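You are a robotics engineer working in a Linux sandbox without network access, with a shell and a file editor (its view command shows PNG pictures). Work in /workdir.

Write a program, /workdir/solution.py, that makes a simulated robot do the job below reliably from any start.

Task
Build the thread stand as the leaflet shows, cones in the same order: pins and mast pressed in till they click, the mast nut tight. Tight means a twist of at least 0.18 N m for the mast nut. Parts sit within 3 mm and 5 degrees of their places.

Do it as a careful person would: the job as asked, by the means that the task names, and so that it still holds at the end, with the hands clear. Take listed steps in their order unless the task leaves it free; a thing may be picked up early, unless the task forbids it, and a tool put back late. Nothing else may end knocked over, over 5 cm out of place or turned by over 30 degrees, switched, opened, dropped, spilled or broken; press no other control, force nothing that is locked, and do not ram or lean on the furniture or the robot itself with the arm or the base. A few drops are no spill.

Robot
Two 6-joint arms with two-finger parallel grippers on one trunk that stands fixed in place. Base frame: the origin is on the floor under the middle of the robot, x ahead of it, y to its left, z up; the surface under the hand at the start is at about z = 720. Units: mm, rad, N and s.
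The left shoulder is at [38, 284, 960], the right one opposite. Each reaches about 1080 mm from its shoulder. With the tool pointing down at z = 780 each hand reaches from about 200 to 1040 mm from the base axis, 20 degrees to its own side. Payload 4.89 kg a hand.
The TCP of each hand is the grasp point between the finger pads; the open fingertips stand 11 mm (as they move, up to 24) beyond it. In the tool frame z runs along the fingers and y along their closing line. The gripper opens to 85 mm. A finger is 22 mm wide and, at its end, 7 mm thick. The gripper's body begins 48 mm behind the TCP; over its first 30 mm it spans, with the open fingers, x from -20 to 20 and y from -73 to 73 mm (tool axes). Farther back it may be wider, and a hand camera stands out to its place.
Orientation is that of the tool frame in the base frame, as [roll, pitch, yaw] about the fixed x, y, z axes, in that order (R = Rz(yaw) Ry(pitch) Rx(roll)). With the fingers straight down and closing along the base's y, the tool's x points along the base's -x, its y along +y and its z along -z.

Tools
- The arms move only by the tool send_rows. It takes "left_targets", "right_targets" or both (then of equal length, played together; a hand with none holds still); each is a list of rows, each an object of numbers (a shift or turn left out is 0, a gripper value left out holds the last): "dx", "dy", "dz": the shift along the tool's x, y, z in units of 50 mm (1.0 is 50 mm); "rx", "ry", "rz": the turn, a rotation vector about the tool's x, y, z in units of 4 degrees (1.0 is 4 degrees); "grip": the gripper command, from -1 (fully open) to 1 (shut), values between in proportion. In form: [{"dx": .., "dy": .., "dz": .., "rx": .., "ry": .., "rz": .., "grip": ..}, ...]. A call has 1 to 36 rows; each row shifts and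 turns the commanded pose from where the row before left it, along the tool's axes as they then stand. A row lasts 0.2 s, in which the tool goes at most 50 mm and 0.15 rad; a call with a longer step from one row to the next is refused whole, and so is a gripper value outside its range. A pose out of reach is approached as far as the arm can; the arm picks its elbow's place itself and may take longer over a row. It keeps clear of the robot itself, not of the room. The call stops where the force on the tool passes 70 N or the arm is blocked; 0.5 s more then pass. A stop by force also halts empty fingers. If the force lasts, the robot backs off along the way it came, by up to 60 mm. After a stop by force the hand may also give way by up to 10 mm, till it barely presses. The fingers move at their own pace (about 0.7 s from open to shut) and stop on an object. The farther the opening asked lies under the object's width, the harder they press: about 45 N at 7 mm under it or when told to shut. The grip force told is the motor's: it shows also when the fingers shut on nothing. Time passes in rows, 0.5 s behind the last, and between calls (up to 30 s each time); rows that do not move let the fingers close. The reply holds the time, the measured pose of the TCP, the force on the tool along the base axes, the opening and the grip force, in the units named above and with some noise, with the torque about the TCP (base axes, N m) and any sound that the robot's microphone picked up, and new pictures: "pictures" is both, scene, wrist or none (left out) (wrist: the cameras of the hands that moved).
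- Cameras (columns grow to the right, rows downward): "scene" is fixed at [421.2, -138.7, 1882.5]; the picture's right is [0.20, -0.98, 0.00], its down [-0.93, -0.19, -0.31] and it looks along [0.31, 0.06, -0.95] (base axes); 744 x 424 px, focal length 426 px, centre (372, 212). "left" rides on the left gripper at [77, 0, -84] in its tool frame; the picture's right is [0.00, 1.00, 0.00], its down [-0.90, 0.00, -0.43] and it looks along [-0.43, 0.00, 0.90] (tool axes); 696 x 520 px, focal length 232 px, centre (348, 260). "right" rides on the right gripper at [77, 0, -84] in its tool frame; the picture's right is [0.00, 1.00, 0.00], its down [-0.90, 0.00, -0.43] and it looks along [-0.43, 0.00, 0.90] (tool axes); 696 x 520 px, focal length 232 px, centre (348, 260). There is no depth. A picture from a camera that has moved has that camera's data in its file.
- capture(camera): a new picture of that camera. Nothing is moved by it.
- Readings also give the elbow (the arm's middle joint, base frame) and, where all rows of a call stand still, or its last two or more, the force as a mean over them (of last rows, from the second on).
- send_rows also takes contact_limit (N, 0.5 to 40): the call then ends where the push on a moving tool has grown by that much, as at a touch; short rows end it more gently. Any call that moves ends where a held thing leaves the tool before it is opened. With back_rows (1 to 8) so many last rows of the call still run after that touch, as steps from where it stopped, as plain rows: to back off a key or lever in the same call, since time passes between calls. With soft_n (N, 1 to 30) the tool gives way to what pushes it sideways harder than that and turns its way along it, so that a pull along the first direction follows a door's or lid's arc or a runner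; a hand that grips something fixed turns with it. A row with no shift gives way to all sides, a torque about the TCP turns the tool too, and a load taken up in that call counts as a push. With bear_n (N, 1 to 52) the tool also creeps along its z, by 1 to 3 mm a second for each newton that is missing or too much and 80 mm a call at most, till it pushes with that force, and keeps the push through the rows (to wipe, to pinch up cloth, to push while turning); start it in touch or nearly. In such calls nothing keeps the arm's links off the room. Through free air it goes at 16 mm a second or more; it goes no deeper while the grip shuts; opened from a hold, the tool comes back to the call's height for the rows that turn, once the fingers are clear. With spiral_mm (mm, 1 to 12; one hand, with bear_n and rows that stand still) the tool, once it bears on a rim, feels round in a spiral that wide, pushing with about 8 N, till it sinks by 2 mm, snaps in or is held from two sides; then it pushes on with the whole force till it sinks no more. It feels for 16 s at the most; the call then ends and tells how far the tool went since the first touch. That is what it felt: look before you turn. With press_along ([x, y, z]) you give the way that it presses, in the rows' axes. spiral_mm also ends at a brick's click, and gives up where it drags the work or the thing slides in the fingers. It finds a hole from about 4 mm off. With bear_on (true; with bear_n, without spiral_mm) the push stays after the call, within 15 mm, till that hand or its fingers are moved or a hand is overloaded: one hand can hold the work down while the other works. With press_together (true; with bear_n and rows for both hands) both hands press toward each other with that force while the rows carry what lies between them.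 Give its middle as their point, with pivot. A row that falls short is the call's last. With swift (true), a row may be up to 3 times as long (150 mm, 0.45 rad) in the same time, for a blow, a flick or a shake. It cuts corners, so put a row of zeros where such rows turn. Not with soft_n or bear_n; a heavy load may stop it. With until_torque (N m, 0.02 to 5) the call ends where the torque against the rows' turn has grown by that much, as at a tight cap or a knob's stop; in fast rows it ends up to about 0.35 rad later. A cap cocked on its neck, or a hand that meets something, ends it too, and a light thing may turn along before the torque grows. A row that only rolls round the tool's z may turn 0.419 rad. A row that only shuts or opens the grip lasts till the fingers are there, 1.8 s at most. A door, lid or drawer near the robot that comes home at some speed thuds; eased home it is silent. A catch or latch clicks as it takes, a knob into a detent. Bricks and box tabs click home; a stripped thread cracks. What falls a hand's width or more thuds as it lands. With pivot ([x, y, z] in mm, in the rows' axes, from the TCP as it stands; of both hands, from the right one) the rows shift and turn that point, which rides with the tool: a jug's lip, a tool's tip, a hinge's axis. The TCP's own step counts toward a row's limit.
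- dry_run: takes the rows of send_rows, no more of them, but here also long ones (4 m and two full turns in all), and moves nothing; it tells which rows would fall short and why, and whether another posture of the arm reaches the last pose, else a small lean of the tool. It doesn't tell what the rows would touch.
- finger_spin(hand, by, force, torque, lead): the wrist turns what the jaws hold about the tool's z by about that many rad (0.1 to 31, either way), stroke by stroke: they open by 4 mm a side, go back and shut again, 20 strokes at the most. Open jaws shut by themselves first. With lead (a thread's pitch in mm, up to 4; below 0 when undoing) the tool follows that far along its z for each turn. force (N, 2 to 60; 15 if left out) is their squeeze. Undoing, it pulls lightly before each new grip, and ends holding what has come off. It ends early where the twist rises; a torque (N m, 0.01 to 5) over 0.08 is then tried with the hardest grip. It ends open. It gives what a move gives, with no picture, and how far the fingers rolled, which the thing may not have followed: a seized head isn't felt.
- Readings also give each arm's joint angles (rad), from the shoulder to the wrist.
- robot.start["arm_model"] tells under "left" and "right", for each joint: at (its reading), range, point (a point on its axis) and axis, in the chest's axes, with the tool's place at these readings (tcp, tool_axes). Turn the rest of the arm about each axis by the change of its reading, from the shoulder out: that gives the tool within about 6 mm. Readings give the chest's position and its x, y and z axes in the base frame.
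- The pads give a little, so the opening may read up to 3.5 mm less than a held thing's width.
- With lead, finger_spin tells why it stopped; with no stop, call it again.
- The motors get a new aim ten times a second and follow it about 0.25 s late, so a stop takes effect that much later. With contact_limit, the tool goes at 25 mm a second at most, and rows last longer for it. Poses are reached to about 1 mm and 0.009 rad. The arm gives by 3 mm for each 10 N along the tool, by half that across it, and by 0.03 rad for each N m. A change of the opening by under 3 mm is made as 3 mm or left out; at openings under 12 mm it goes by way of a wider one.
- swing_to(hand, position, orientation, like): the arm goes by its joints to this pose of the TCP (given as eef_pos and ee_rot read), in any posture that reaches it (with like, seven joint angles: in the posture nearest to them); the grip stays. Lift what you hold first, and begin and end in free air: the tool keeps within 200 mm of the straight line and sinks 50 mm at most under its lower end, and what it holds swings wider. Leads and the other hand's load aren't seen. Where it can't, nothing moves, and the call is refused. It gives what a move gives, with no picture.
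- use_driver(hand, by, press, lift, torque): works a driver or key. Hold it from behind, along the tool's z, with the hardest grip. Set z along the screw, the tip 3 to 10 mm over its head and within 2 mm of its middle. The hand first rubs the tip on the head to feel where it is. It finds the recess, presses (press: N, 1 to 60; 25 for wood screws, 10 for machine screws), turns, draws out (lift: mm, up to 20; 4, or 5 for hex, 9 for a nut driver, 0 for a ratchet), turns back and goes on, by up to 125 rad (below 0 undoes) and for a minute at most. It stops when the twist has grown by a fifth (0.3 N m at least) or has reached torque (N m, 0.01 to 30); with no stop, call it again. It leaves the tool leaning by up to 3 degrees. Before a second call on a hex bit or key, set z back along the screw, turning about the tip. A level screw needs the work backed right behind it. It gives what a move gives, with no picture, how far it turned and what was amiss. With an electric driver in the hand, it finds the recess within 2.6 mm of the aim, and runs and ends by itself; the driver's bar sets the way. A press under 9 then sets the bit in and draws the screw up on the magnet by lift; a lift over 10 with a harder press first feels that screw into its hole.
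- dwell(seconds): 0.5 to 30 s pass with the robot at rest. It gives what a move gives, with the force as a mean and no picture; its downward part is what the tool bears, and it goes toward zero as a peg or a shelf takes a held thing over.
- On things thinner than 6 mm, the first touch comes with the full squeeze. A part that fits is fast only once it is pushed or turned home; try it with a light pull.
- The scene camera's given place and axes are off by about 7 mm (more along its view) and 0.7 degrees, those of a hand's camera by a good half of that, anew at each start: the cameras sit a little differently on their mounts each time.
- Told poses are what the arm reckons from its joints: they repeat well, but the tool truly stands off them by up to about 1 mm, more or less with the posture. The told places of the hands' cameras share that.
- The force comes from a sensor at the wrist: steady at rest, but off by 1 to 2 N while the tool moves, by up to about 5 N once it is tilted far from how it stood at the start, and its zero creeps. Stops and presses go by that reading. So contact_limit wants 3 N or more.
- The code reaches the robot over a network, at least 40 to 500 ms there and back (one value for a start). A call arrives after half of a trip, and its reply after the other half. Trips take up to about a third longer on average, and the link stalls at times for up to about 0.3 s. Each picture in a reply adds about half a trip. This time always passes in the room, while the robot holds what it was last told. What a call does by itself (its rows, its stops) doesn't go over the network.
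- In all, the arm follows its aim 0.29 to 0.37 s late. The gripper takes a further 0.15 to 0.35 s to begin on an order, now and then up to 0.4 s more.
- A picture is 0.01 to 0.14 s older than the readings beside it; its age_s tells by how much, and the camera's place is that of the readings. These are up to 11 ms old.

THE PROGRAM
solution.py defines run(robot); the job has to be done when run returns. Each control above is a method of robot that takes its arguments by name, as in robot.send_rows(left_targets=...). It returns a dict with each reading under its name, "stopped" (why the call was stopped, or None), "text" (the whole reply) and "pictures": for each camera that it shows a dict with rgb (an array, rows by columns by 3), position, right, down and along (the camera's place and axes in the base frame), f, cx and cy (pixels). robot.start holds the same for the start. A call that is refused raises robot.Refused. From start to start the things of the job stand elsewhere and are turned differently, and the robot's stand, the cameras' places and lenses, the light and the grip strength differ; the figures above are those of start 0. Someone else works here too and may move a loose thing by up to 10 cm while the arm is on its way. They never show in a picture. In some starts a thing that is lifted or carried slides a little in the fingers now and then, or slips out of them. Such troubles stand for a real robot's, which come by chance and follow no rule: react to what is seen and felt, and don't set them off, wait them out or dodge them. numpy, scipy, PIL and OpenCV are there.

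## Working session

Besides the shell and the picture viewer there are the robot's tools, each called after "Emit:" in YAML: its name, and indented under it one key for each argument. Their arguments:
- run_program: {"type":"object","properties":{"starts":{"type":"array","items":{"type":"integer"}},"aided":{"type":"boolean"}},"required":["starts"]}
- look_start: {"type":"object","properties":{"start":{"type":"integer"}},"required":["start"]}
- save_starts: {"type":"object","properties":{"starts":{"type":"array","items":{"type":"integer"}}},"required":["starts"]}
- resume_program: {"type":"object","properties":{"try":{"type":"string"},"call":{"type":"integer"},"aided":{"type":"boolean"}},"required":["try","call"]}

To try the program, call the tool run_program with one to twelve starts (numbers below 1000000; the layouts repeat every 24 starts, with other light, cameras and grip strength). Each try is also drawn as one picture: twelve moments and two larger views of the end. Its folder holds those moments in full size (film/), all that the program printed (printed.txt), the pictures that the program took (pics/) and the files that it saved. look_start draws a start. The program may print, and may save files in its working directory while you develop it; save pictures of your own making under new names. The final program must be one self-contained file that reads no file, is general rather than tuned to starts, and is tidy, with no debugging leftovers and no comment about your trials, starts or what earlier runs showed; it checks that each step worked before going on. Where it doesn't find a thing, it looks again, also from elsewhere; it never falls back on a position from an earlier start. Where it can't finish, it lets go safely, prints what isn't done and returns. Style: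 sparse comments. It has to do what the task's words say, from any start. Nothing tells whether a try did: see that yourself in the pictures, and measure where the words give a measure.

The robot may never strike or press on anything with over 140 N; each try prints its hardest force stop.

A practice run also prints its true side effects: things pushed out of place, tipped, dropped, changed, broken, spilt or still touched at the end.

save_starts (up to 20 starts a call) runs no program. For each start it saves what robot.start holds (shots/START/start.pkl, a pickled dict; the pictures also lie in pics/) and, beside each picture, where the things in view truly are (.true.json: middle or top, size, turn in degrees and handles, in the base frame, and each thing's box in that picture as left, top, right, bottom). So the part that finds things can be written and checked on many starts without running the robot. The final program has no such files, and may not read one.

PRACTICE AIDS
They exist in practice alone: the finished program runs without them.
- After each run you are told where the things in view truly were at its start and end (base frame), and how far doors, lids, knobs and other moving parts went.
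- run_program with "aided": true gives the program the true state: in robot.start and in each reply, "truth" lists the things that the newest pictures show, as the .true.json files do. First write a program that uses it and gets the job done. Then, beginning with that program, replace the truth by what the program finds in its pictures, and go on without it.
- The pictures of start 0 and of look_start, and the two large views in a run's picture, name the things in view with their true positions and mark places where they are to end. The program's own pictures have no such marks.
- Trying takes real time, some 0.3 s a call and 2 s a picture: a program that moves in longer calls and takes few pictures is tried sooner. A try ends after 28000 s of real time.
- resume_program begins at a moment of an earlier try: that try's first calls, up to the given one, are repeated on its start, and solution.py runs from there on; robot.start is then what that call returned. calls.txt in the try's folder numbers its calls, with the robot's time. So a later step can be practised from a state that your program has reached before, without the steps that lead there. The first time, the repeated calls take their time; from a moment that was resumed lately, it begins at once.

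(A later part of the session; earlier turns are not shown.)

Emit:
run_program:
  starts: [192,193,194,195,196,197,198,199,200,201,202,203]
  aided: true

```text
start 192: the program ran to its end; ended at 1710 s after 808 calls; force stops 0; side effects: none; picture: runs/032_start192/film.png
truly, at the start (base frame, mm): felt pad middle [677.0, -364.0, 741.0], turned 15.0 degrees; cone holder middle [655.0, 275.0, 740.0], turned -60.0 degrees; brown thread cone middle [821.0, 183.0, 778.0], turned -34.0 degrees; felt pad middle [701.0, -450.0, 741.0], turned 15.0 degrees; cone holder middle [605.0, -104.0, 740.0], turned 53.0 degrees; blue thread cone middle [769.0, 436.0, 778.0], turned -121.0 degrees; felt pad middle [760.0, -341.0, 741.0], turned 15.0 degrees; cone holder middle [1036.0, -1.0, 740.0], turned -32.0 degrees; yellow thread cone middle [1042.0, 328.0, 778.0], turned -151.0 degrees; felt pad middle [783.0, -428.0, 741.0], turned 15.0 degrees; cone holder middle [904.0, -104.0, 740.0], turned 177.0 degrees; white thread cone middle [1012.0, 174.0, 778.0], turned 77.0 degrees; thread guide middle [681.0, -98.0, 743.0], turned -94.0 degrees; spool pin middle [926.0, -250.0, 771.0], turned 2.0 degrees; spool pin middle [927.0, -295.0, 771.0], turned 2.0 degrees; spool pin middle [928.0, -340.0, 771.0], turned 2.0 degrees
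truly, at the end (base frame, mm): felt pad middle [677.0, -364.0, 741.0], turned 15.0 degrees; cone holder middle [655.0, 275.0, 740.0], turned -60.0 degrees; brown thread cone middle [821.0, 183.0, 778.0], turned -34.0 degrees; felt pad middle [701.0, -450.0, 741.0], turned 15.0 degrees; cone holder middle [605.0, -104.0, 740.0], turned 53.0 degrees; blue thread cone middle [769.0, 436.0, 778.0], turned -121.0 degrees; felt pad middle [760.0, -341.0, 741.0], turned 15.0 degrees; cone holder middle [1036.0, -1.0, 740.0], turned -32.0 degrees; yellow thread cone middle [1042.0, 328.0, 778.0], turned -151.0 degrees; felt pad middle [783.0, -428.0, 741.0], turned 15.0 degrees; cone holder middle [904.0, -104.0, 740.0], turned 177.0 degrees; white thread cone middle [1012.0, 174.0, 778.0], turned 77.0 degrees; thread guide middle [681.0, -98.0, 743.0], turned -94.0 degrees; spool pin middle [926.0, -250.0, 771.0], turned 2.0 degrees; spool pin middle [927.0, -295.0, 771.0], turned 2.0 degrees; spool pin middle [872.0, -323.0, 765.0], turned 19.0 degrees
stopped

start 193: the program ran to its end; ended at 773 s after 389 calls; force stops 0; side effects: none; picture: runs/032_start193/film.png
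truly, at the start (base frame, mm): felt pad middle [640.0, -314.0, 741.0], turned 3.0 degrees; cone holder middle [856.0, -80.0, 740.0], turned 82.0 degrees; brown thread cone middle [993.0, 23.0, 778.0], turned -106.0 degrees; felt pad middle [645.0, -404.0, 741.0], turned 3.0 degrees; cone holder middle [613.0, 263.0, 740.0], turned 14.0 degrees; blue thread cone middle [710.0, 228.0, 778.0], turned 104.0 degrees; felt pad middle [726.0, -310.0, 741.0], turned 3.0 degrees; cone holder middle [799.0, 166.0, 740.0], turned -150.0 degrees; yellow thread cone middle [861.0, 297.0, 778.0], turned 160.0 degrees; felt pad middle [730.0, -400.0, 741.0], turned 3.0 degrees; cone holder middle [884.0, 68.0, 740.0], turned 70.0 degrees; white thread cone middle [1027.0, 200.0, 778.0], turned -14.0 degrees; thread guide middle [641.0, -64.0, 743.0], turned -82.0 degrees; spool pin middle [895.0, -278.0, 771.0], turned -6.0 degrees; spool pin middle [891.0, -322.0, 771.0], turned -6.0 degrees; spool pin middle [886.0, -367.0, 771.0], turned -6.0 degrees
truly, at the end (base frame, mm): felt pad middle [640.0, -314.0, 741.0], turned 3.0 degrees; cone holder middle [865.0, -80.0, 740.0], turned 83.0 degrees; brown thread cone middle [993.0, 23.0, 778.0], turned -106.0 degrees; felt pad middle [645.0, -404.0, 741.0], turned 3.0 degrees; cone holder middle [613.0, 263.0, 740.0], turned 14.0 degrees; blue thread cone middle [710.0, 228.0, 778.0], turned 104.0 degrees; felt pad middle [726.0, -310.0, 741.0], turned 3.0 degrees; cone holder middle [799.0, 166.0, 740.0], turned -150.0 degrees; yellow thread cone middle [861.0, 297.0, 778.0], turned 160.0 degrees; felt pad middle [730.0, -400.0, 741.0], turned 3.0 degrees; cone holder middle [884.0, 68.0, 740.0], turned 70.0 degrees;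 white thread cone middle [1027.0, 200.0, 778.0], turned -14.0 degrees; thread guide middle [641.0, -64.0, 743.0], turned -82.0 degrees; spool pin middle [748.0, -215.0, 771.0], turned -142.0 degrees; spool pin middle [747.0, -26.0, 771.0], turned 35.0 degrees; spool pin middle [747.0, -135.0, 771.0], turned 121.0 degrees
stopped

start 194: the program ran to its end; ended at 1828 s after 687 calls; force stops 0; side effects: none; picture: runs/032_start194/film.png
truly, at the start (base frame, mm): felt pad middle [706.0, -212.0, 741.0], turned 4.0 degrees; cone holder middle [627.0, 364.0, 740.0], turned -31.0 degrees; brown thread cone middle [1033.0, 125.0, 778.0], turned 158.0 degrees; felt pad middle [712.0, -301.0, 741.0], turned 4.0 degrees; cone holder middle [843.0, 317.0, 740.0], turned 119.0 degrees; blue thread cone middle [789.0, 478.0, 778.0], turned 82.0 degrees; felt pad middle [792.0, -206.0, 741.0], turned 4.0 degrees; cone holder middle [776.0, 348.0, 740.0], turned -7.0 degrees; yellow thread cone middle [1063.0, 410.0, 778.0], turned -124.0 degrees; felt pad middle [798.0, -295.0, 741.0], turned 4.0 degrees; cone holder middle [528.0, 389.0, 740.0], turned -154.0 degrees; white thread cone middle [992.0, 250.0, 778.0], turned 49.0 degrees; thread guide middle [703.0, 156.0, 743.0], turned -93.0 degrees; spool pin middle [935.0, -214.0, 771.0], turned -4.0 degrees; spool pin middle [931.0, -259.0, 771.0], turned -4.0 degrees; spool pin middle [928.0, -304.0, 771.0], turned -4.0 degrees
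truly, at the end (base frame, mm): felt pad middle [706.0, -212.0, 741.0], turned 4.0 degrees; cone holder middle [627.0, 364.0, 740.0], turned -31.0 degrees; brown thread cone middle [1033.0, 125.0, 778.0], turned 158.0 degrees; felt pad middle [712.0, -301.0, 741.0], turned 4.0 degrees; cone holder middle [843.0, 317.0, 740.0], turned 119.0 degrees; blue thread cone middle [789.0, 478.0, 778.0], turned 82.0 degrees; felt pad middle [791.0, -205.0, 741.0], turned 5.0 degrees; cone holder middle [776.0, 348.0, 740.0], turned -7.0 degrees; yellow thread cone middle [1063.0, 410.0, 778.0], turned -124.0 degrees; felt pad middle [808.0, -246.0, 742.0], turned -15.0 degrees; cone holder middle [528.0, 389.0, 740.0], turned -154.0 degrees; white thread cone middle [992.0, 250.0, 778.0], turned 49.0 degrees; thread guide middle [703.0, 156.0, 743.0], turned -93.0 degrees; spool pin middle [935.0, -214.0, 771.0], turned -4.0 degrees; spool pin middle [932.0, -259.0, 771.0], turned -4.0 degrees; spool pin middle [841.0, -254.0, 729.0], turned 46.0 degrees
stopped

start 195: the program ran to its end; ended at 520 s after 276 calls; force stops 0; side effects: none; picture: runs/032_start195/film.png
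truly, at the start (base frame, mm): felt pad middle [702.0, -354.0, 741.0], turned -14.0 degrees; cone holder middle [665.0, 258.0, 740.0], turned 109.0 degrees; brown thread cone middle [994.0, 20.0, 778.0], turned 61.0 degrees; felt pad middle [680.0, -441.0, 741.0], turned -14.0 degrees; cone holder middle [600.0, -52.0, 740.0], turned 123.0 degrees; blue thread cone middle [753.0, 454.0, 778.0], turned 43.0 degrees; felt pad middle [786.0, -375.0, 741.0], turned -14.0 degrees; cone holder middle [838.0, 156.0, 740.0], turned 165.0 degrees; yellow thread cone middle [910.0, 376.0, 778.0], turned 128.0 degrees; felt pad middle [763.0, -462.0, 741.0], turned -14.0 degrees; cone holder middle [780.0, 281.0, 740.0], turned -152.0 degrees; white thread cone middle [986.0, 268.0, 778.0], turned 168.0 degrees; thread guide middle [699.0, -54.0, 743.0], turned -90.0 degrees; spool pin middle [938.0, -285.0, 771.0], turned -3.0 degrees; spool pin middle [935.0, -330.0, 771.0], turned -3.0 degrees; spool pin middle [933.0, -375.0, 771.0], turned -3.0 degrees
truly, at the end (base frame, mm): felt pad middle [702.0, -354.0, 741.0], turned -14.0 degrees; cone holder middle [665.0, 258.0, 740.0], turned 109.0 degrees; brown thread cone middle [994.0, 20.0, 778.0], turned 61.0 degrees; felt pad middle [680.0, -441.0, 741.0], turned -14.0 degrees; cone holder middle [600.0, -52.0, 740.0], turned 123.0 degrees; blue thread cone middle [753.0, 454.0, 778.0], turned 43.0 degrees; felt pad middle [786.0, -375.0, 741.0], turned -14.0 degrees; cone holder middle [838.0, 156.0, 740.0], turned 165.0 degrees; yellow thread cone middle [910.0, 376.0, 778.0], turned 128.0 degrees; felt pad middle [763.0, -462.0, 741.0], turned -14.0 degrees; cone holder middle [780.0, 281.0, 740.0], turned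 -152.0 degrees; white thread cone middle [986.0, 268.0, 778.0], turned 168.0 degrees; thread guide middle [699.0, -54.0, 743.0], turned -90.0 degrees; spool pin middle [797.0, -135.0, 771.0], turned 68.0 degrees; spool pin middle [797.0, -25.0, 771.0], turned 116.0 degrees; spool pin middle [797.0, 55.0, 771.0], turned 86.0 degrees
stopped

start 196: the program ran to its end; ended at 1105 s after 484 calls; force stops 0; side effects: none; picture: runs/032_start196/film.png
truly, at the start (base frame, mm): felt pad middle [738.0, -220.0, 741.0], turned -4.0 degrees; cone holder middle [789.0, 347.0, 740.0], turned -59.0 degrees; brown thread cone middle [743.0, 459.0, 778.0], turned -106.0 degrees; felt pad middle [733.0, -309.0, 741.0], turned -4.0 degrees; cone holder middle [871.0, 251.0, 740.0], turned -103.0 degrees; blue thread cone middle [957.0, 204.0, 778.0], turned 114.0 degrees; felt pad middle [824.0, -225.0, 741.0], turned -4.0 degrees; cone holder middle [945.0, 123.0, 740.0], turned 173.0 degrees; yellow thread cone middle [978.0, 449.0, 778.0], turned -18.0 degrees; felt pad middle [818.0, -315.0, 741.0], turned -4.0 degrees; cone holder middle [1064.0, 284.0, 740.0], turned -149.0 degrees; white thread cone middle [849.0, 511.0, 778.0], turned 92.0 degrees; thread guide middle [661.0, -13.0, 743.0], turned -82.0 degrees; spool pin middle [941.0, -247.0, 771.0], turned -8.0 degrees; spool pin middle [935.0, -292.0, 771.0], turned -8.0 degrees; spool pin middle [929.0, -336.0, 771.0], turned -8.0 degrees
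truly, at the end (base frame, mm): felt pad middle [742.0, -216.0, 741.0], turned -4.0 degrees; cone holder middle [789.0, 347.0, 740.0], turned -59.0 degrees; brown thread cone middle [743.0, 459.0, 778.0], turned -106.0 degrees; felt pad middle [735.0, -305.0, 741.0], turned -4.0 degrees; cone holder middle [871.0, 251.0, 740.0], turned -103.0 degrees; blue thread cone middle [957.0, 204.0, 778.0], turned 114.0 degrees; felt pad middle [965.0, -98.0, 723.0], turned -26.0 degrees; cone holder middle [945.0, 123.0, 740.0], turned 173.0 degrees; yellow thread cone middle [978.0, 449.0, 778.0], turned -18.0 degrees; felt pad middle [821.0, -312.0, 741.0], turned -4.0 degrees; cone holder middle [1064.0, 284.0, 740.0], turned -149.0 degrees; white thread cone middle [849.0, 511.0, 778.0], turned 92.0 degrees; thread guide middle [661.0, -13.0, 743.0], turned -82.0 degrees; spool pin middle [797.0, -36.0, 771.0], turned 153.0 degrees; spool pin middle [797.0, -115.0, 771.0], turned -150.0 degrees; spool pin middle [797.0, 155.0, 771.0], turned -142.0 degrees
stopped

start 197: the program ran to its end; ended at 1060 s after 461 calls; force stops 0; side effects: none; picture: runs/032_start197/film.png
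truly, at the start (base frame, mm): felt pad middle [704.0, -211.0, 741.0], turned -9.0 degrees; cone holder middle [960.0, 284.0, 740.0], turned -46.0 degrees; brown thread cone middle [985.0, 165.0, 778.0], turned 154.0 degrees; felt pad middle [690.0, -300.0, 741.0], turned -9.0 degrees; cone holder middle [889.0, 282.0, 740.0], turned 173.0 degrees; blue thread cone middle [894.0, 173.0, 778.0], turned -170.0 degrees; felt pad middle [789.0, -224.0, 741.0], turned -9.0 degrees; cone holder middle [929.0, 64.0, 740.0], turned -136.0 degrees; yellow thread cone middle [804.0, 442.0, 778.0], turned -49.0 degrees; felt pad middle [775.0, -313.0, 741.0], turned -9.0 degrees; cone holder middle [556.0, 223.0, 740.0], turned -120.0 degrees; white thread cone middle [688.0, 278.0, 778.0], turned -173.0 degrees; thread guide middle [677.0, -6.0, 743.0], turned -78.0 degrees; spool pin middle [918.0, -259.0, 771.0], turned 2.0 degrees; spool pin middle [919.0, -304.0, 771.0], turned 2.0 degrees; spool pin middle [921.0, -349.0, 771.0], turned 2.0 degrees
truly, at the end (base frame, mm): felt pad middle [703.0, -211.0, 741.0], turned -9.0 degrees; cone holder middle [960.0, 284.0, 740.0], turned -46.0 degrees; brown thread cone middle [985.0, 165.0, 778.0], turned 154.0 degrees; felt pad middle [689.0, -300.0, 741.0], turned -9.0 degrees; cone holder middle [889.0, 282.0, 740.0], turned 173.0 degrees; blue thread cone middle [894.0, 173.0, 778.0], turned -170.0 degrees; felt pad middle [787.0, -224.0, 741.0], turned -7.0 degrees; cone holder middle [943.0, 77.0, 740.0], turned -135.0 degrees; yellow thread cone middle [804.0, 442.0, 778.0], turned -49.0 degrees; felt pad middle [839.0, -252.0, 727.0], turned -121.0 degrees; cone holder middle [556.0, 223.0, 740.0], turned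 -120.0 degrees; white thread cone middle [688.0, 278.0, 778.0], turned -173.0 degrees; thread guide middle [677.0, -6.0, 743.0], turned -78.0 degrees; spool pin middle [797.0, 75.0, 771.0], turned 174.0 degrees; spool pin middle [797.0, 155.0, 771.0], turned -107.0 degrees; spool pin middle [797.0, -116.0, 771.0], turned -124.0 degrees
stopped

start 198: the program ran to its end; ended at 830 s after 437 calls; force stops 0; side effects: none; picture: runs/032_start198/film.png
truly, at the start (base frame, mm): felt pad middle [676.0, -348.0, 741.0], turned 23.0 degrees; cone holder middle [511.0, 306.0, 740.0], turned -24.0 degrees; brown thread cone middle [785.0, 311.0, 778.0], turned 68.0 degrees; felt pad middle [711.0, -431.0, 741.0], turned 23.0 degrees; cone holder middle [703.0, 412.0, 740.0], turned -28.0 degrees; blue thread cone middle [644.0, 226.0, 778.0], turned -58.0 degrees; felt pad middle [756.0, -315.0, 741.0], turned 23.0 degrees; cone holder middle [734.0, 209.0, 740.0], turned -100.0 degrees; yellow thread cone middle [1000.0, 485.0, 778.0], turned 167.0 degrees; felt pad middle [791.0, -398.0, 741.0], turned 23.0 degrees; cone holder middle [871.0, 169.0, 740.0], turned -88.0 degrees; white thread cone middle [939.0, 60.0, 778.0], turned 163.0 degrees; thread guide middle [615.0, -61.0, 743.0], turned -107.0 degrees; spool pin middle [898.0, -269.0, 771.0], turned -3.0 degrees; spool pin middle [896.0, -314.0, 771.0], turned -3.0 degrees; spool pin middle [893.0, -359.0, 771.0], turned -3.0 degrees
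truly, at the end (base frame, mm): felt pad middle [676.0, -348.0, 741.0], turned 23.0 degrees; cone holder middle [511.0, 306.0, 740.0], turned -24.0 degrees; brown thread cone middle [785.0, 311.0, 778.0], turned 68.0 degrees; felt pad middle [711.0, -431.0, 741.0], turned 23.0 degrees; cone holder middle [703.0, 412.0, 740.0], turned -28.0 degrees; blue thread cone middle [644.0, 226.0, 778.0], turned -58.0 degrees; felt pad middle [756.0, -315.0, 741.0], turned 23.0 degrees; cone holder middle [734.0, 209.0, 740.0], turned -100.0 degrees; yellow thread cone middle [1000.0, 485.0, 778.0], turned 167.0 degrees; felt pad middle [791.0, -398.0, 741.0], turned 23.0 degrees; cone holder middle [871.0, 169.0, 740.0], turned -88.0 degrees; white thread cone middle [939.0, 60.0, 778.0], turned 163.0 degrees; thread guide middle [547.0, 40.0, 725.0], turned -135.0 degrees; spool pin middle [748.0, 104.0, 771.0], turned -95.0 degrees; spool pin middle [747.0, -165.0, 771.0], turned 81.0 degrees; spool pin middle [747.0, -85.0, 771.0], turned 149.0 degrees
stopped

start 199: the program ran to its end; ended at 1546 s after 624 calls; force stops 0; side effects: none; picture: runs/032_start199/film.png
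truly, at the start (base frame, mm): felt pad middle [614.0, -177.0, 741.0], turned -9.0 degrees; cone holder middle [603.0, 281.0, 740.0], turned -7.0 degrees; brown thread cone middle [1004.0, 247.0, 778.0], turned -166.0 degrees; felt pad middle [601.0, -266.0, 741.0], turned -9.0 degrees; cone holder middle [682.0, 477.0, 740.0], turned -138.0 degrees; blue thread cone middle [655.0, 357.0, 778.0], turned -100.0 degrees; felt pad middle [699.0, -190.0, 741.0], turned -9.0 degrees; cone holder middle [947.0, 63.0, 740.0], turned -107.0 degrees; yellow thread cone middle [806.0, 568.0, 778.0], turned 147.0 degrees; felt pad middle [686.0, -279.0, 741.0], turned -9.0 degrees; cone holder middle [892.0, 175.0, 740.0], turned -110.0 degrees; white thread cone middle [782.0, 350.0, 778.0], turned -35.0 degrees; thread guide middle [614.0, 69.0, 743.0], turned -93.0 degrees; spool pin middle [895.0, -129.0, 771.0], turned -6.0 degrees; spool pin middle [890.0, -174.0, 771.0], turned -6.0 degrees; spool pin middle [885.0, -218.0, 771.0], turned -6.0 degrees
truly, at the end (base frame, mm): felt pad middle [614.0, -177.0, 741.0], turned -9.0 degrees; cone holder middle [603.0, 281.0, 740.0], turned -7.0 degrees; brown thread cone middle [1004.0, 247.0, 778.0], turned -166.0 degrees; felt pad middle [601.0, -266.0, 741.0], turned -9.0 degrees; cone holder middle [682.0, 477.0, 740.0], turned -138.0 degrees; blue thread cone middle [655.0, 357.0, 778.0], turned -100.0 degrees; felt pad middle [699.0, -190.0, 741.0], turned -9.0 degrees; cone holder middle [965.0, 75.0, 740.0], turned -130.0 degrees; yellow thread cone middle [806.0, 568.0, 778.0], turned 147.0 degrees; felt pad middle [686.0, -279.0, 741.0], turned -9.0 degrees; cone holder middle [892.0, 175.0, 740.0], turned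 -110.0 degrees; white thread cone middle [782.0, 350.0, 778.0], turned -35.0 degrees; thread guide middle [613.0, 70.0, 743.0], turned -94.0 degrees; spool pin middle [748.0, 14.0, 771.0], turned 170.0 degrees; spool pin middle [748.0, 206.0, 771.0], turned -80.0 degrees; spool pin middle [747.0, -66.0, 771.0], turned 71.0 degrees
stopped

start 200: the program ran to its end; ended at 1819 s after 802 calls; force stops 0; side effects: none; picture: runs/032_start200/film.png
truly, at the start (base frame, mm): felt pad middle [707.0, -333.0, 741.0], turned -1.0 degrees; cone holder middle [1020.0, 115.0, 740.0], turned 177.0 degrees; brown thread cone middle [888.0, -34.0, 778.0], turned 145.0 degrees; felt pad middle [706.0, -423.0, 741.0], turned -1.0 degrees; cone holder middle [846.0, 71.0, 740.0], turned -180.0 degrees; blue thread cone middle [766.0, 163.0, 778.0], turned 10.0 degrees; felt pad middle [793.0, -334.0, 741.0], turned -1.0 degrees; cone holder middle [912.0, 166.0, 740.0], turned -44.0 degrees; yellow thread cone middle [835.0, 422.0, 778.0], turned -92.0 degrees; felt pad middle [792.0, -424.0, 741.0], turned -1.0 degrees; cone holder middle [729.0, 318.0, 740.0], turned 159.0 degrees; white thread cone middle [838.0, 259.0, 778.0], turned 26.0 degrees; thread guide middle [632.0, -93.0, 743.0], turned -74.0 degrees; spool pin middle [880.0, -266.0, 771.0], turned -1.0 degrees; spool pin middle [879.0, -311.0, 771.0], turned -1.0 degrees; spool pin middle [879.0, -356.0, 771.0], turned -1.0 degrees
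truly, at the end (base frame, mm): felt pad middle [707.0, -333.0, 741.0], turned -1.0 degrees; cone holder middle [1020.0, 115.0, 740.0], turned 177.0 degrees; brown thread cone middle [888.0, -34.0, 778.0], turned 145.0 degrees; felt pad middle [705.0, -423.0, 741.0], turned -1.0 degrees; cone holder middle [846.0, 71.0, 740.0], turned -180.0 degrees; blue thread cone middle [766.0, 163.0, 778.0], turned 10.0 degrees; felt pad middle [803.0, -343.0, 741.0], turned -17.0 degrees; cone holder middle [912.0, 166.0, 740.0], turned -44.0 degrees; yellow thread cone middle [835.0, 422.0, 778.0], turned -92.0 degrees; felt pad middle [791.0, -424.0, 741.0], turned -1.0 degrees; cone holder middle [729.0, 318.0, 740.0], turned 159.0 degrees; white thread cone middle [838.0, 259.0, 778.0], turned 26.0 degrees; thread guide middle [632.0, -93.0, 743.0], turned -74.0 degrees; spool pin middle [880.0, -266.0, 771.0], turned -1.0 degrees; spool pin middle [879.0, -311.0, 771.0], turned -1.0 degrees; spool pin middle [794.0, -406.0, 731.0], turned 82.0 degrees
stopped

start 201: the program ran to its end; ended at 1333 s after 601 calls; force stops 0; side effects: none; picture: runs/032_start201/film.png
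truly, at the start (base frame, mm): felt pad middle [600.0, -201.0, 741.0], turned -13.0 degrees; cone holder middle [528.0, 339.0, 740.0], turned 90.0 degrees; brown thread cone middle [971.0, 130.0, 778.0], turned -28.0 degrees; felt pad middle [579.0, -289.0, 741.0], turned -13.0 degrees; cone holder middle [850.0, 478.0, 740.0], turned -135.0 degrees; blue thread cone middle [855.0, 178.0, 778.0], turned 86.0 degrees; felt pad middle [684.0, -221.0, 741.0], turned -13.0 degrees; cone holder middle [1046.0, 477.0, 740.0], turned -2.0 degrees; yellow thread cone middle [1069.0, 164.0, 778.0], turned -153.0 degrees; felt pad middle [663.0, -309.0, 741.0], turned -13.0 degrees; cone holder middle [920.0, 330.0, 740.0], turned -176.0 degrees; white thread cone middle [774.0, 359.0, 778.0], turned -36.0 degrees; thread guide middle [605.0, 40.0, 743.0], turned -87.0 degrees; spool pin middle [870.0, -196.0, 771.0], turned 3.0 degrees; spool pin middle [872.0, -241.0, 771.0], turned 3.0 degrees; spool pin middle [874.0, -286.0, 771.0], turned 3.0 degrees
truly, at the end (base frame, mm): felt pad middle [600.0, -202.0, 741.0], turned -14.0 degrees; cone holder middle [528.0, 339.0, 740.0], turned 90.0 degrees; brown thread cone middle [971.0, 130.0, 778.0], turned -28.0 degrees; felt pad middle [578.0, -289.0, 741.0], turned -14.0 degrees; cone holder middle [850.0, 478.0, 740.0], turned -135.0 degrees; blue thread cone middle [855.0, 178.0, 778.0], turned 86.0 degrees; felt pad middle [682.0, -222.0, 741.0], turned -13.0 degrees; cone holder middle [1046.0, 477.0, 740.0], turned -2.0 degrees; yellow thread cone middle [1069.0, 164.0, 778.0], turned -153.0 degrees; felt pad middle [662.0, -309.0, 741.0], turned -14.0 degrees; cone holder middle [920.0, 330.0, 740.0], turned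 -176.0 degrees; white thread cone middle [774.0, 359.0, 778.0], turned -36.0 degrees; thread guide middle [605.0, 40.0, 743.0], turned -87.0 degrees; spool pin middle [747.0, 205.0, 774.0], turned 171.0 degrees; spool pin middle [747.0, -65.0, 771.0], turned 49.0 degrees; spool pin middle [747.0, 15.0, 771.0], turned 36.0 degrees
stopped

start 202: the program ran to its end; ended at 1799 s after 784 calls; force stops 0; side effects: none; picture: runs/032_start202/film.png
truly, at the start (base frame, mm): felt pad middle [660.0, -360.0, 741.0], turned 9.0 degrees; cone holder middle [858.0, 30.0, 740.0], turned 23.0 degrees; brown thread cone middle [917.0, 218.0, 778.0], turned -127.0 degrees; felt pad middle [674.0, -449.0, 741.0], turned 9.0 degrees; cone holder middle [722.0, 193.0, 740.0], turned 124.0 degrees; blue thread cone middle [879.0, -127.0, 778.0], turned -92.0 degrees; felt pad middle [745.0, -347.0, 741.0], turned 9.0 degrees; cone holder middle [950.0, 42.0, 740.0], turned -73.0 degrees; yellow thread cone middle [843.0, 411.0, 778.0], turned -58.0 degrees; felt pad middle [759.0, -436.0, 741.0], turned 9.0 degrees; cone holder middle [617.0, 252.0, 740.0], turned -142.0 degrees; white thread cone middle [731.0, 312.0, 778.0], turned -167.0 degrees; thread guide middle [617.0, -49.0, 743.0], turned -73.0 degrees; spool pin middle [898.0, -254.0, 771.0], turned -3.0 degrees; spool pin middle [895.0, -298.0, 771.0], turned -3.0 degrees; spool pin middle [893.0, -343.0, 771.0], turned -3.0 degrees
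truly, at the end (base frame, mm): felt pad middle [660.0, -360.0, 741.0], turned 9.0 degrees; cone holder middle [858.0, 30.0, 740.0], turned 23.0 degrees; brown thread cone middle [917.0, 218.0, 778.0], turned -127.0 degrees; felt pad middle [674.0, -449.0, 741.0], turned 9.0 degrees; cone holder middle [722.0, 193.0, 740.0], turned 124.0 degrees; blue thread cone middle [884.0, -124.0, 778.0], turned -91.0 degrees; felt pad middle [745.0, -347.0, 741.0], turned 9.0 degrees; cone holder middle [950.0, 42.0, 740.0], turned -73.0 degrees; yellow thread cone middle [843.0, 411.0, 778.0], turned -58.0 degrees; felt pad middle [759.0, -436.0, 741.0], turned 9.0 degrees; white thread cone middle [731.0, 312.0, 778.0], turned -167.0 degrees; thread guide middle [617.0, -49.0, 743.0], turned -73.0 degrees; spool pin middle [728.0, -14.0, 783.0], turned 105.0 degrees; spool pin middle [747.0, 55.0, 771.0], turned -25.0 degrees; spool pin middle [747.0, -215.0, 771.0], turned 164.0 degrees; spool pin middle [747.0, -135.0, 771.0], turned 25.0 degrees
stopped

start 203: the program ran to its end; ended at 1511 s after 717 calls; force stops 0; side effects: none; picture: runs/032_start203/film.png
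truly, at the start (base frame, mm): felt pad middle [692.0, -339.0, 741.0], turned 29.0 degrees; cone holder middle [659.0, 107.0, 740.0], turned -177.0 degrees; brown thread cone middle [1074.0, 331.0, 778.0], turned 43.0 degrees; felt pad middle [735.0, -418.0, 741.0], turned 29.0 degrees; cone holder middle [584.0, 149.0, 740.0], turned 87.0 degrees; blue thread cone middle [828.0, 304.0, 778.0], turned 126.0 degrees; felt pad middle [767.0, -298.0, 741.0], turned 29.0 degrees; cone holder middle [771.0, 389.0, 740.0], turned 86.0 degrees; yellow thread cone middle [1019.0, 478.0, 778.0], turned 148.0 degrees; felt pad middle [810.0, -377.0, 741.0], turned 29.0 degrees; cone holder middle [683.0, 217.0, 740.0], turned 124.0 degrees; white thread cone middle [953.0, 155.0, 778.0], turned 114.0 degrees; thread guide middle [664.0, -87.0, 743.0], turned -72.0 degrees; spool pin middle [922.0, -228.0, 771.0], turned 6.0 degrees; spool pin middle [926.0, -272.0, 771.0], turned 6.0 degrees; spool pin middle [931.0, -317.0, 771.0], turned 6.0 degrees
truly, at the end (base frame, mm): felt pad middle [692.0, -339.0, 741.0], turned 29.0 degrees; cone holder middle [644.0, 115.0, 740.0], turned -176.0 degrees; brown thread cone middle [1074.0, 331.0, 778.0], turned 43.0 degrees; felt pad middle [735.0, -418.0, 741.0], turned 29.0 degrees; cone holder middle [584.0, 149.0, 740.0], turned 87.0 degrees; felt pad middle [767.0, -298.0, 741.0], turned 29.0 degrees; yellow thread cone middle [1019.0, 478.0, 778.0], turned 148.0 degrees; felt pad middle [810.0, -377.0, 741.0], turned 29.0 degrees; cone holder middle [683.0, 217.0, 740.0], turned 124.0 degrees; white thread cone middle [953.0, 155.0, 778.0], turned 114.0 degrees; thread guide middle [664.0, -87.0, 743.0], turned -72.0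 degrees; spool pin middle [798.0, -85.0, 771.0], turned -173.0 degrees; spool pin middle [797.0, 25.0, 771.0], turned 123.0 degrees; spool pin middle [797.0, -167.0, 771.0], turned 45.0 degrees; spool pin middle [798.0, 105.0, 771.0], turned 74.0 degrees; mast middle [940.0, -412.0, 844.0], turned -85.0 degrees
stopped
```

```bash
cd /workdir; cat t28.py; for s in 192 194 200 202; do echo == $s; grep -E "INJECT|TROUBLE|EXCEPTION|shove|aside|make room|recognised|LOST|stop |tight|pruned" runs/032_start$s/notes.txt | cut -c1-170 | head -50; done
```

```text
import sys,glob,re
for d in sorted(glob.glob(f'/workdir/runs/{sys.argv[1]}*'),key=lambda d:int(d.split('start')[-1])):
    if len(sys.argv)>2 and d.split('start')[-1] not in sys.argv[2:]: continue
    print('==',d.split('/')[-1]); last=None
    for l in open(d+'/notes.txt'):
        w=l.split(); k=w[2] if len(w)>2 else ''
        if k not in('INJECT','LOST','TROUBLE','recognised','aside','make','pruned','tight','drag','stop','shove') or 'slipped out' in l: continue
        if k=='LOST' and last=='INJECT' or k=='stop' and 'left the tool' in l: continue
        last=k; l=re.sub(r'\s+',' ',l.strip()); l=re.sub(r'(\d{2,})\.\d*',r'\1',l).replace('[ ','[').replace(' ]',']').replace('recognised','rec').replace('TROUBLE the','!!').replace(' False','')
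        if k=='aside': l=l[:l.index(']')+12]
        print(' ',re.sub(r' t\d+','',l,count=1)[:110])
== 192
79 t161 INJECT pin [ 868.  -316.8  770.2]
83 t168 LOST pin [ 838.8 -288.8  768.9] 15.60 0.00 None
85 t172 TROUBLE the pin slipped out of the fingers
135 t274 recognised pin [ 929.3 -340.5  770.8] [0.0, 0.0, 1.0] 0.06 0.91 True
145 t298 recognised pin [ 861.9 -405.4  724.8] [0.07, 1.0, -0.0] 0.07 0.13 False
155 t322 recognised pin [797.3 -24.7 770.8] [0.0, 0.0, 1.0] 0.10 -0.11 True
186 t391 recognised pin [1199.3  593.3  724.9] [-0.01, 1.0, 0.0] 0.56 1.30 False
186 t391 shove None inf None None (0, 0, 0)
186 t391 TROUBLE the pin is out of reach
234 t490 recognised pin [ 929.2 -340.5  770.8] [0.0, 0.0, 1.0] 0.05 0.10 True
244 t512 recognised pin [797.2 -24.7 770.8] [0.0, 0.0, 1.0] 0.11 -0.06 True
255 t537 recognised pin [797.1  55.3 770.8] [0.0, 0.0, 1.0] 0.03 -0.13 True
285 t600 recognised pin [1199.1  595.5  724.9] [0.02, -1.0, -0.0] 0.57 1.22 False
285 t600 shove None inf None None (0, 0, 0)
285 t600 TROUBLE the pin is out of reach
327 t679 recognised pin [1198.9  576.9  724.9] [-0.0, 1.0, 0.0] 0.58 0.75 False
327 t679 shove None inf None None (0, 0, 0)
327 t679 TROUBLE the pin is out of reach
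369 t764 recognised pin [1198.7  645.2  724.8] [0.01, -1.0, -0.0] 0.58 0.87 False
369 t764 shove None inf None None (0, 0, 0)
369 t764 TROUBLE the pin is out of reach
417 t869 recognised pin [ 929.2 -340.5  770.8] [0.0, 0.0, 1.0] 0.03 -0.05 True
427 t892 recognised pin [797.6 -24.7 770.8] [0.0, 0.0, 1.0] 0.07 -0.07 True
438 t918 recognised pin [797.5  55.3 770.8] [0.0, 0.0, 1.0] 0.04 -0.07 True
468 t985 recognised pin [1199.4  621.1  724.8] [-0.0, -1.0, 0.0] 0.58 0.97 False
468 t985 shove None inf None None (0, 0, 0)
468 t985 TROUBLE the pin is out of reach
510 t1070 recognised pin [1198.6  554.3  724.8] [0.0, -1.0, -0.0] 0.58 0.95 False
510 t1070 shove None inf None None (0, 0, 0)
510 t1070 TROUBLE the pin is out of reach
552 t1157 recognised pin [1198.6  551.   724.9] [-0.0, -1.0, -0.0] 0.59 0.84 False
552 t1157 shove None inf None None (0, 0, 0)
552 t1157 TROUBLE the pin is out of reach
594 t1245 recognised pin [1198.7  600.   724.8] [0.0, 1.0, -0.0] 0.58 0.93 False
594 t1245 shove None inf None None (0, 0, 0)
594 t1245 TROUBLE the pin is out of reach
636 t1335 recognised pin [1198.8  599.   724.8] [0.0, -1.0, 0.0] 0.58 0.60 False
648 t1371 recognised pin [ 929.2 -340.3  770.8] [0.0, 0.0, 1.0] 0.05 0.07 True
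658 t1394 recognised pin [797.9 -24.8 770.8] [0.0, 0.0, 1.0] 0.13 -0.04 True
658 t1394 shove None inf None None (0, 0, 0)
658 t1394 TROUBLE the pin is out of reach
701 t1480 recognised pin [1198.6  548.9  724.9] [-0.01, -1.0, -0.0] 0.59 0.32 False
713 t1515 recognised pin [ 929.3 -340.4  770.8] [0.0, 0.0, 1.0] 0.06 0.03 True
723 t1538 recognised pin [797.3 -25.  770.8] [0.0, 0.0, 1.0] 0.16 -0.04 True
723 t1538 shove None inf None None (0, 0, 0)
723 t1538 TROUBLE the pin is out of reach
766 t1621 recognised pin [1198.7  556.9  724.8] [0.01, 1.0, 0.0] 0.58 1.02 False
766 t1621 shove None inf None None (0, 0, 0)
766 t1621 TROUBLE the pin is out of reach
808 t1710 recognised pin [1198.5  549.1  724.8] [-0.01, -1.0, -0.0] 0.59 0.96 False
== 194
68 t136 aside nut [567.5  40.  719.9] 0.00 right [ 687.9 -432.   746.8   -0.2    0. ] [567.5  40.  746.8   0.5   0. ]
95 t220 INJECT pin [ 882.7 -272.6  795.1]
99 t228 LOST pin [ 870.9 -251.5  769.5] 15.50 0.10 None
101 t232 TROUBLE the pin slipped out of the fingers
140 t302 pruned pad [ 798.  -296.6  737.9] 0.29
151 t349 recognised pin [ 959.2 -290.   752.4] [-0.07, -1.0, -0.02] 0.11 0.76 False
161 t380 recognised pin [ 852.9 -258.2  727.2] [-0.92, 0.39, 0.05] 0.30 0.44 False
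171 t406 recognised pin [ 850.8 -258.3  727.7] [0.92, -0.38, -0.05] 0.19 0.17 False
181 t434 recognised pad [ 807.3 -243.7  734.5] [0.06, -0.19, 0.98] 0.18 0.53 False
191 t457 recognised pad [ 862.  -264.4  723.4] [0.0, 0.0, 1.0] 0.16 0.40 False
228 t550 recognised pin [ 928.1 -304.7  770.9] [0.0, 0.0, 1.0] 0.08 1.00 True
238 t586 recognised pin [ 973.5 -244.1  724.9] [0.07, 1.0, -0.0] -0.04 0.62 False
239 t588 recognised pin [1194.8   75.7  724.9] [0.0, 1.0, 0.0] 0.02 0.58 False
243 t607 recognised pad [1133.9 -478.   723.4] [0.0, 0.0, 1.0] 0.15 0.95 False
254 t648 recognised pad [ 955.3 -382.   764.8] [0.76, -0.24, 0.61] 0.17 0.91 False
266 t692 recognised pad [ 958.  -418.5  763.1] [-0.01, -0.41, 0.91] 0.11 0.86 False
266 t692 TROUBLE the pin was not found
315 t816 recognised pin [ 958.2 -266.4  764.9] [-0.08, -1.0, -0.0] 0.15 0.28 False
325 t848 recognised pin [ 847.  -256.6  727.7] [0.93, -0.37, -0.07] 0.29 0.15 False
335 t878 recognised pin [ 820.7 -285.   729.6] [0.57, 0.82, 0.02] 0.02 -0.04 False
345 t910 recognised pad [ 807.7 -244.   733.7] [0.03, -0.0, 1.0] 0.17 0.39 False
376 t989 recognised pin [1197.1  728.1  724.9] [0.0, 1.0, 0.0] 0.36 0.77 False
387 t1032 recognised pin [1020.4 -310.   724.9] [0.14, 0.99, -0.0] 0.05 0.62 False
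398 t1063 recognised pin [797.5  14.7 770.9] [0.0, 0.0, 1.0] 0.08 0.60 True
403 t1090 recognised pad [1087.9 -474.9  723.4] [0.0, 0.0, 1.0] 0.13 0.66 False
414 t1127 recognised pad [ 963.6 -277.9  757.8] [0.41, 0.03, 0.91] 0.13 0.66 False
425 t1163 recognised pad [ 956.7 -372.9  763.8] [0.76, -0.24, 0.6] 0.17 0.61 False
425 t1163 shove None inf None None (0, 0, 0)
425 t1163 TROUBLE the pin is out of reach
474 t1287 recognised pin [ 928.  -304.8  770.9] [0.0, 0.0, 1.0] 0.08 0.20 True
484 t1317 recognised pin [ 846.8 -257.   727.7] [-0.93, 0.37, 0.07] 0.25 0.11 False
494 t1342 recognised pin [ 730.9 -333.7  728.9] [-1.0, -0.08, -0.0] 0.06 0.02 False
504 t1372 recognised pad [ 808.6 -246.9  741.7] [-0.03, -0.5, 0.86] 0.57 0.29 False
535 t1451 recognised pin [1197.2  726.5  724.9] [0.0, 1.0, -0.0] 0.37 0.61 False
546 t1494 recognised pin [ 973.7 -243.1  724.9] [-0.07, -1.0, -0.0] -0.04 0.56 False
557 t1520 recognised pin [797.4 124.8 770.9] [0.0, 0.0, 1.0] -0.03 0.50 True
557 t1520 shove None inf None None (0, 0, 0)
557 t1520 TROUBLE the pin is out of reach
599 t1610 recognised pin [1196.9  735.9  724.9] [0.01, 1.0, -0.0] 0.51 0.77 False
611 t1649 recognised pin [ 928.1 -304.7  770.9] [0.0, 0.0, 1.0] 0.08 -0.03 True
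621 t1675 recognised pin [ 502.2 -637.   724.9] [-0.01, 1.0, -0.0] -0.07 -0.08 False
621 t1675 shove None inf None None (0, 0, 0)
621 t1675 TROUBLE the pin is out of reach
664 t1762 recognised pin [1197.1  731.8  724.9] [-0.0, 1.0, 0.0] 0.52 0.51 False
676 t1803 recognised pin [ 927.9 -305.   770.9] [0.0, 0.0, 1.0] 0.09 -0.03 True
687 t1828 recognised pin [797.4 124.8 770.9] [0.0, 0.0, 1.0] -0.02 -0.12 True
== 200
79 t176 INJECT pin [ 816.7 -326.8  795.1]
83 t184 LOST pin [ 820.5 -295.7  770.1] 15.50 0.10 None
85 t187 TROUBLE the pin slipped out of the fingers
134 t294 recognised pin [ 906.4 -361.8  765.3] [-0.01, -1.0, -0.0] 0.08 0.90 False
145 t330 recognised pin [ 794.3 -405.   729.3] [0.99, -0.15, 0.0] 0.24 0.59 False
155 t361 recognised pin [ 822.1 -413.3  729.3] [0.01, 1.0, -0.0] 0.04 -0.08 False
186 t431 recognised pin [1147.9  652.4  725.3] [-0.0, 1.0, -0.0] 0.52 1.54 False
186 t431 shove None inf None None (0, 0, 0)
186 t431 TROUBLE the pin is out of reach
234 t524 recognised pin [746.9  53.9 771.3] [0.0, 0.0, 1.0] 0.07 0.03 True
245 t557 recognised pin [ 879.1 -357.2  771.3] [0.0, 0.0, 1.0] 0.05 -0.07 True
255 t576 recognised pin [746.9 -26.1 771.3] [0.0, 0.0, 1.0] 0.05 -0.19 True
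286 t651 recognised pin [1146.8  609.8  725.3] [0.01, 1.0, -0.0] 0.64 1.34 False
286 t651 shove None inf None None (0, 0, 0)
286 t651 TROUBLE the pin is out of reach
334 t752 recognised pin [747.2  54.1 771.3] [0.0, 0.0, 1.0] 0.04 0.18 True
345 t776 recognised pin [747.2 -25.9 771.3] [0.0, 0.0, 1.0] 0.05 -0.02 True
355 t803 recognised pin [ 879.  -357.2  771.3] [0.0, 0.0, 1.0] 0.04 -0.02 True
386 t874 recognised pin [1147.2  613.4  725.3] [-0.04, 1.0, 0.0] 0.64 1.39 False
386 t874 shove None inf None None (0, 0, 0)
386 t874 TROUBLE the pin is out of reach
433 t980 recognised pin [ 878.9 -357.3  771.3] [0.0, 0.0, 1.0] 0.05 -0.03 True
443 t1000 recognised pin [747.1 -25.9 771.3] [0.0, 0.0, 1.0] 0.03 -0.08 True
454 t1023 recognised pin [747.1  54.1 771.3] [0.0, 0.0, 1.0] 0.07 -0.13 True
489 t1103 recognised pin [641.2 -56.3 728.6] [-0.27, 0.96, -0.04] 0.04 0.77 False
499 t1124 recognised pin [ 747.2 -135.9  771.3] [0.0, 0.0, 1.0] 0.03 0.61 True
503 t1140 recognised pin [1147.3 -653.6  725.3] [0.03, -1.0, 0.0] 0.26 0.60 False
503 t1140 TROUBLE the pin was not found
551 t1238 recognised pin [747.2 -26.2 771.3] [0.0, 0.0, 1.0] 0.06 -0.03 True
561 t1256 recognised pin [ 747.3 -136.2  771.3] [0.0, 0.0, 1.0] 0.01 -0.04 True
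571 t1284 recognised pin [ 879.  -357.2  771.3] [0.0, 0.0, 1.0] 0.06 -0.05 True
602 t1357 recognised pin [1147.6  667.9  725.3] [0.0, -1.0, 0.0] 0.51 1.56 False
602 t1357 shove None inf None None (0, 0, 0)
602 t1357 TROUBLE the pin is out of reach
649 t1458 recognised pin [ 879.2 -357.4  771.3] [0.0, 0.0, 1.0] 0.08 0.01 True
660 t1483 recognised pin [747.   54.1 771.3] [0.0, 0.0, 1.0] 0.06 -0.01 True
671 t1509 recognised pin [747.1 -25.9 771.3] [0.0, 0.0, 1.0] 0.03 -0.05 True
702 t1584 recognised pin [1147.   606.2  725.3] [-0.02, -1.0, 0.0] 0.64 1.49 False
702 t1584 shove None inf None None (0, 0, 0)
702 t1584 TROUBLE the pin is out of reach
750 t1691 recognised pin [746.9  53.9 771.3] [0.0, 0.0, 1.0] 0.06 0.02 True
761 t1716 recognised pin [747.  -26.1 771.3] [0.0, 0.0, 1.0] 0.04 -0.01 True
771 t1744 recognised pin [ 878.8 -357.2  771.3] [0.0, 0.0, 1.0] 0.07 -0.02 True
802 t1819 recognised pin [1146.8  609.   725.3] [0.02, 1.0, -0.0] 0.64 1.60 False
== 202
79 t178 INJECT pin [ 789.5 -225.7  769.9]
83 t186 LOST pin [ 746.3 -215.4  769. ] 15.70 0.10 None
85 t190 TROUBLE the pin slipped out of the fingers
134 t295 recognised pin [ 956.4 -271.2  744.2] [0.03, 0.93, 0.37] 0.24 0.89 False
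144 t324 recognised pin [ 864.6 -159.6  725.3] [-0.61, 0.79, -0.01] 0.41 0.81 False
154 t343 recognised pin [ 746.2 -134.4  770.9] [0.0, 0.0, 1.0] 0.03 0.12 True
154 t343 aside pin [ 521.4 -130.   724.9] 10.49 right [ 885.4 -186.3  745.5   -0.9    0. ] [ 510.4 -130.   745.4    0.     0. ]
198 t451 INJECT pin [ 819.7 -184.   769.8]
202 t460 LOST pin [ 803.  -149.9  770.4] 15.70 0.00 None
204 t464 TROUBLE the pin slipped out of the fingers
253 t571 recognised pin [ 893.5 -342.7  770.9] [0.0, 0.0, 1.0] 0.05 0.98 True
263 t594 recognised pin [ 918.9 -363.1  764.9] [0.07, 1.0, 0.0] 0.14 0.97 False
274 t624 recognised pin [ 839.2 -110.5  724.9] [-0.47, 0.88, -0.0] 0.47 0.84 False
308 t693 INJECT pin [ 765.5 -166.   769.9]
312 t703 LOST pin [ 746.4 -133.   771.7] 15.70 0.10 None
314 t707 TROUBLE the pin slipped out of the fingers
363 t812 recognised pin [ 760.4 -143.5  742.9] [-0.43, 0.9, -0.0] 0.65 0.91 False
363 t812 shove pin -2.60 right [ 736.1 -147.3  764.3   -1.1    0. ] [86.7 41.2  0. ]
422 t942 recognised pin [ 786.6 -134.5  742.9] [-0.67, 0.74, 0.0] 0.72 0.98 False
422 t942 shove pin -5.32 right [ 799.4 -113.5  764.2    2.3    0. ] [-133.8 -120.4    0. ]
483 t1088 recognised pin [ 732.6 -180.2  742.9] [0.7, -0.72, 0.0] 0.69 0.99 False
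483 t1088 aside pin [456.5 155.  724.9] 5.47 right [ 739.2 -187.1  764.9    2.3   -0.2] [456.5 100.4 746.9   1.6  -0.2]
495 t1131 INJECT pin [498.9 103.5 752. ]
499 t1142 LOST pin [470.2 137.4 750. ] 15.70 0.10 None
501 t1146 TROUBLE the pin slipped out of the fingers
550 t1255 recognised pin [518.6  40.1 724.9] [-0.17, 0.98, -0.0] 0.62 1.14 False
580 t1313 INJECT pin [734.5 -19.  768.8]
584 t1324 LOST pin [745.7 -26.2 766.5] 15.70 0.00 None
586 t1328 TROUBLE the pin slipped out of the fingers
635 t1431 recognised pin [746.9 -24.7 770.9] [0.0, 0.0, 1.0] 0.06 0.49 True
645 t1459 recognised pin [ 893.7 -342.9  770.9] [0.0, 0.0, 1.0] 0.08 0.05 True
655 t1483 recognised pin [ 898.9 -253.1  770.9] [0.0, 0.0, 1.0] 0.08 0.02 True
686 t1561 recognised pin [1149.8  578.8  724.9] [-0.01, 1.0, -0.0] 0.61 1.38 False
686 t1561 shove None inf None None (0, 0, 0)
686 t1561 TROUBLE the pin is out of reach
733 t1676 recognised pin [ 893.7 -342.8  770.9] [0.0, 0.0, 1.0] 0.07 0.10 True
743 t1699 recognised pin [ 898.9 -253.   770.9] [0.0, 0.0, 1.0] 0.06 0.04 True
753 t1721 recognised pin [ 891.1 -387.8  770.9] [0.0, 0.0, 1.0] 0.06 -0.04 True
784 t1799 recognised pin [1149.9  586.9  724.9] [0.01, 1.0, -0.0] 0.61 1.30 False
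```

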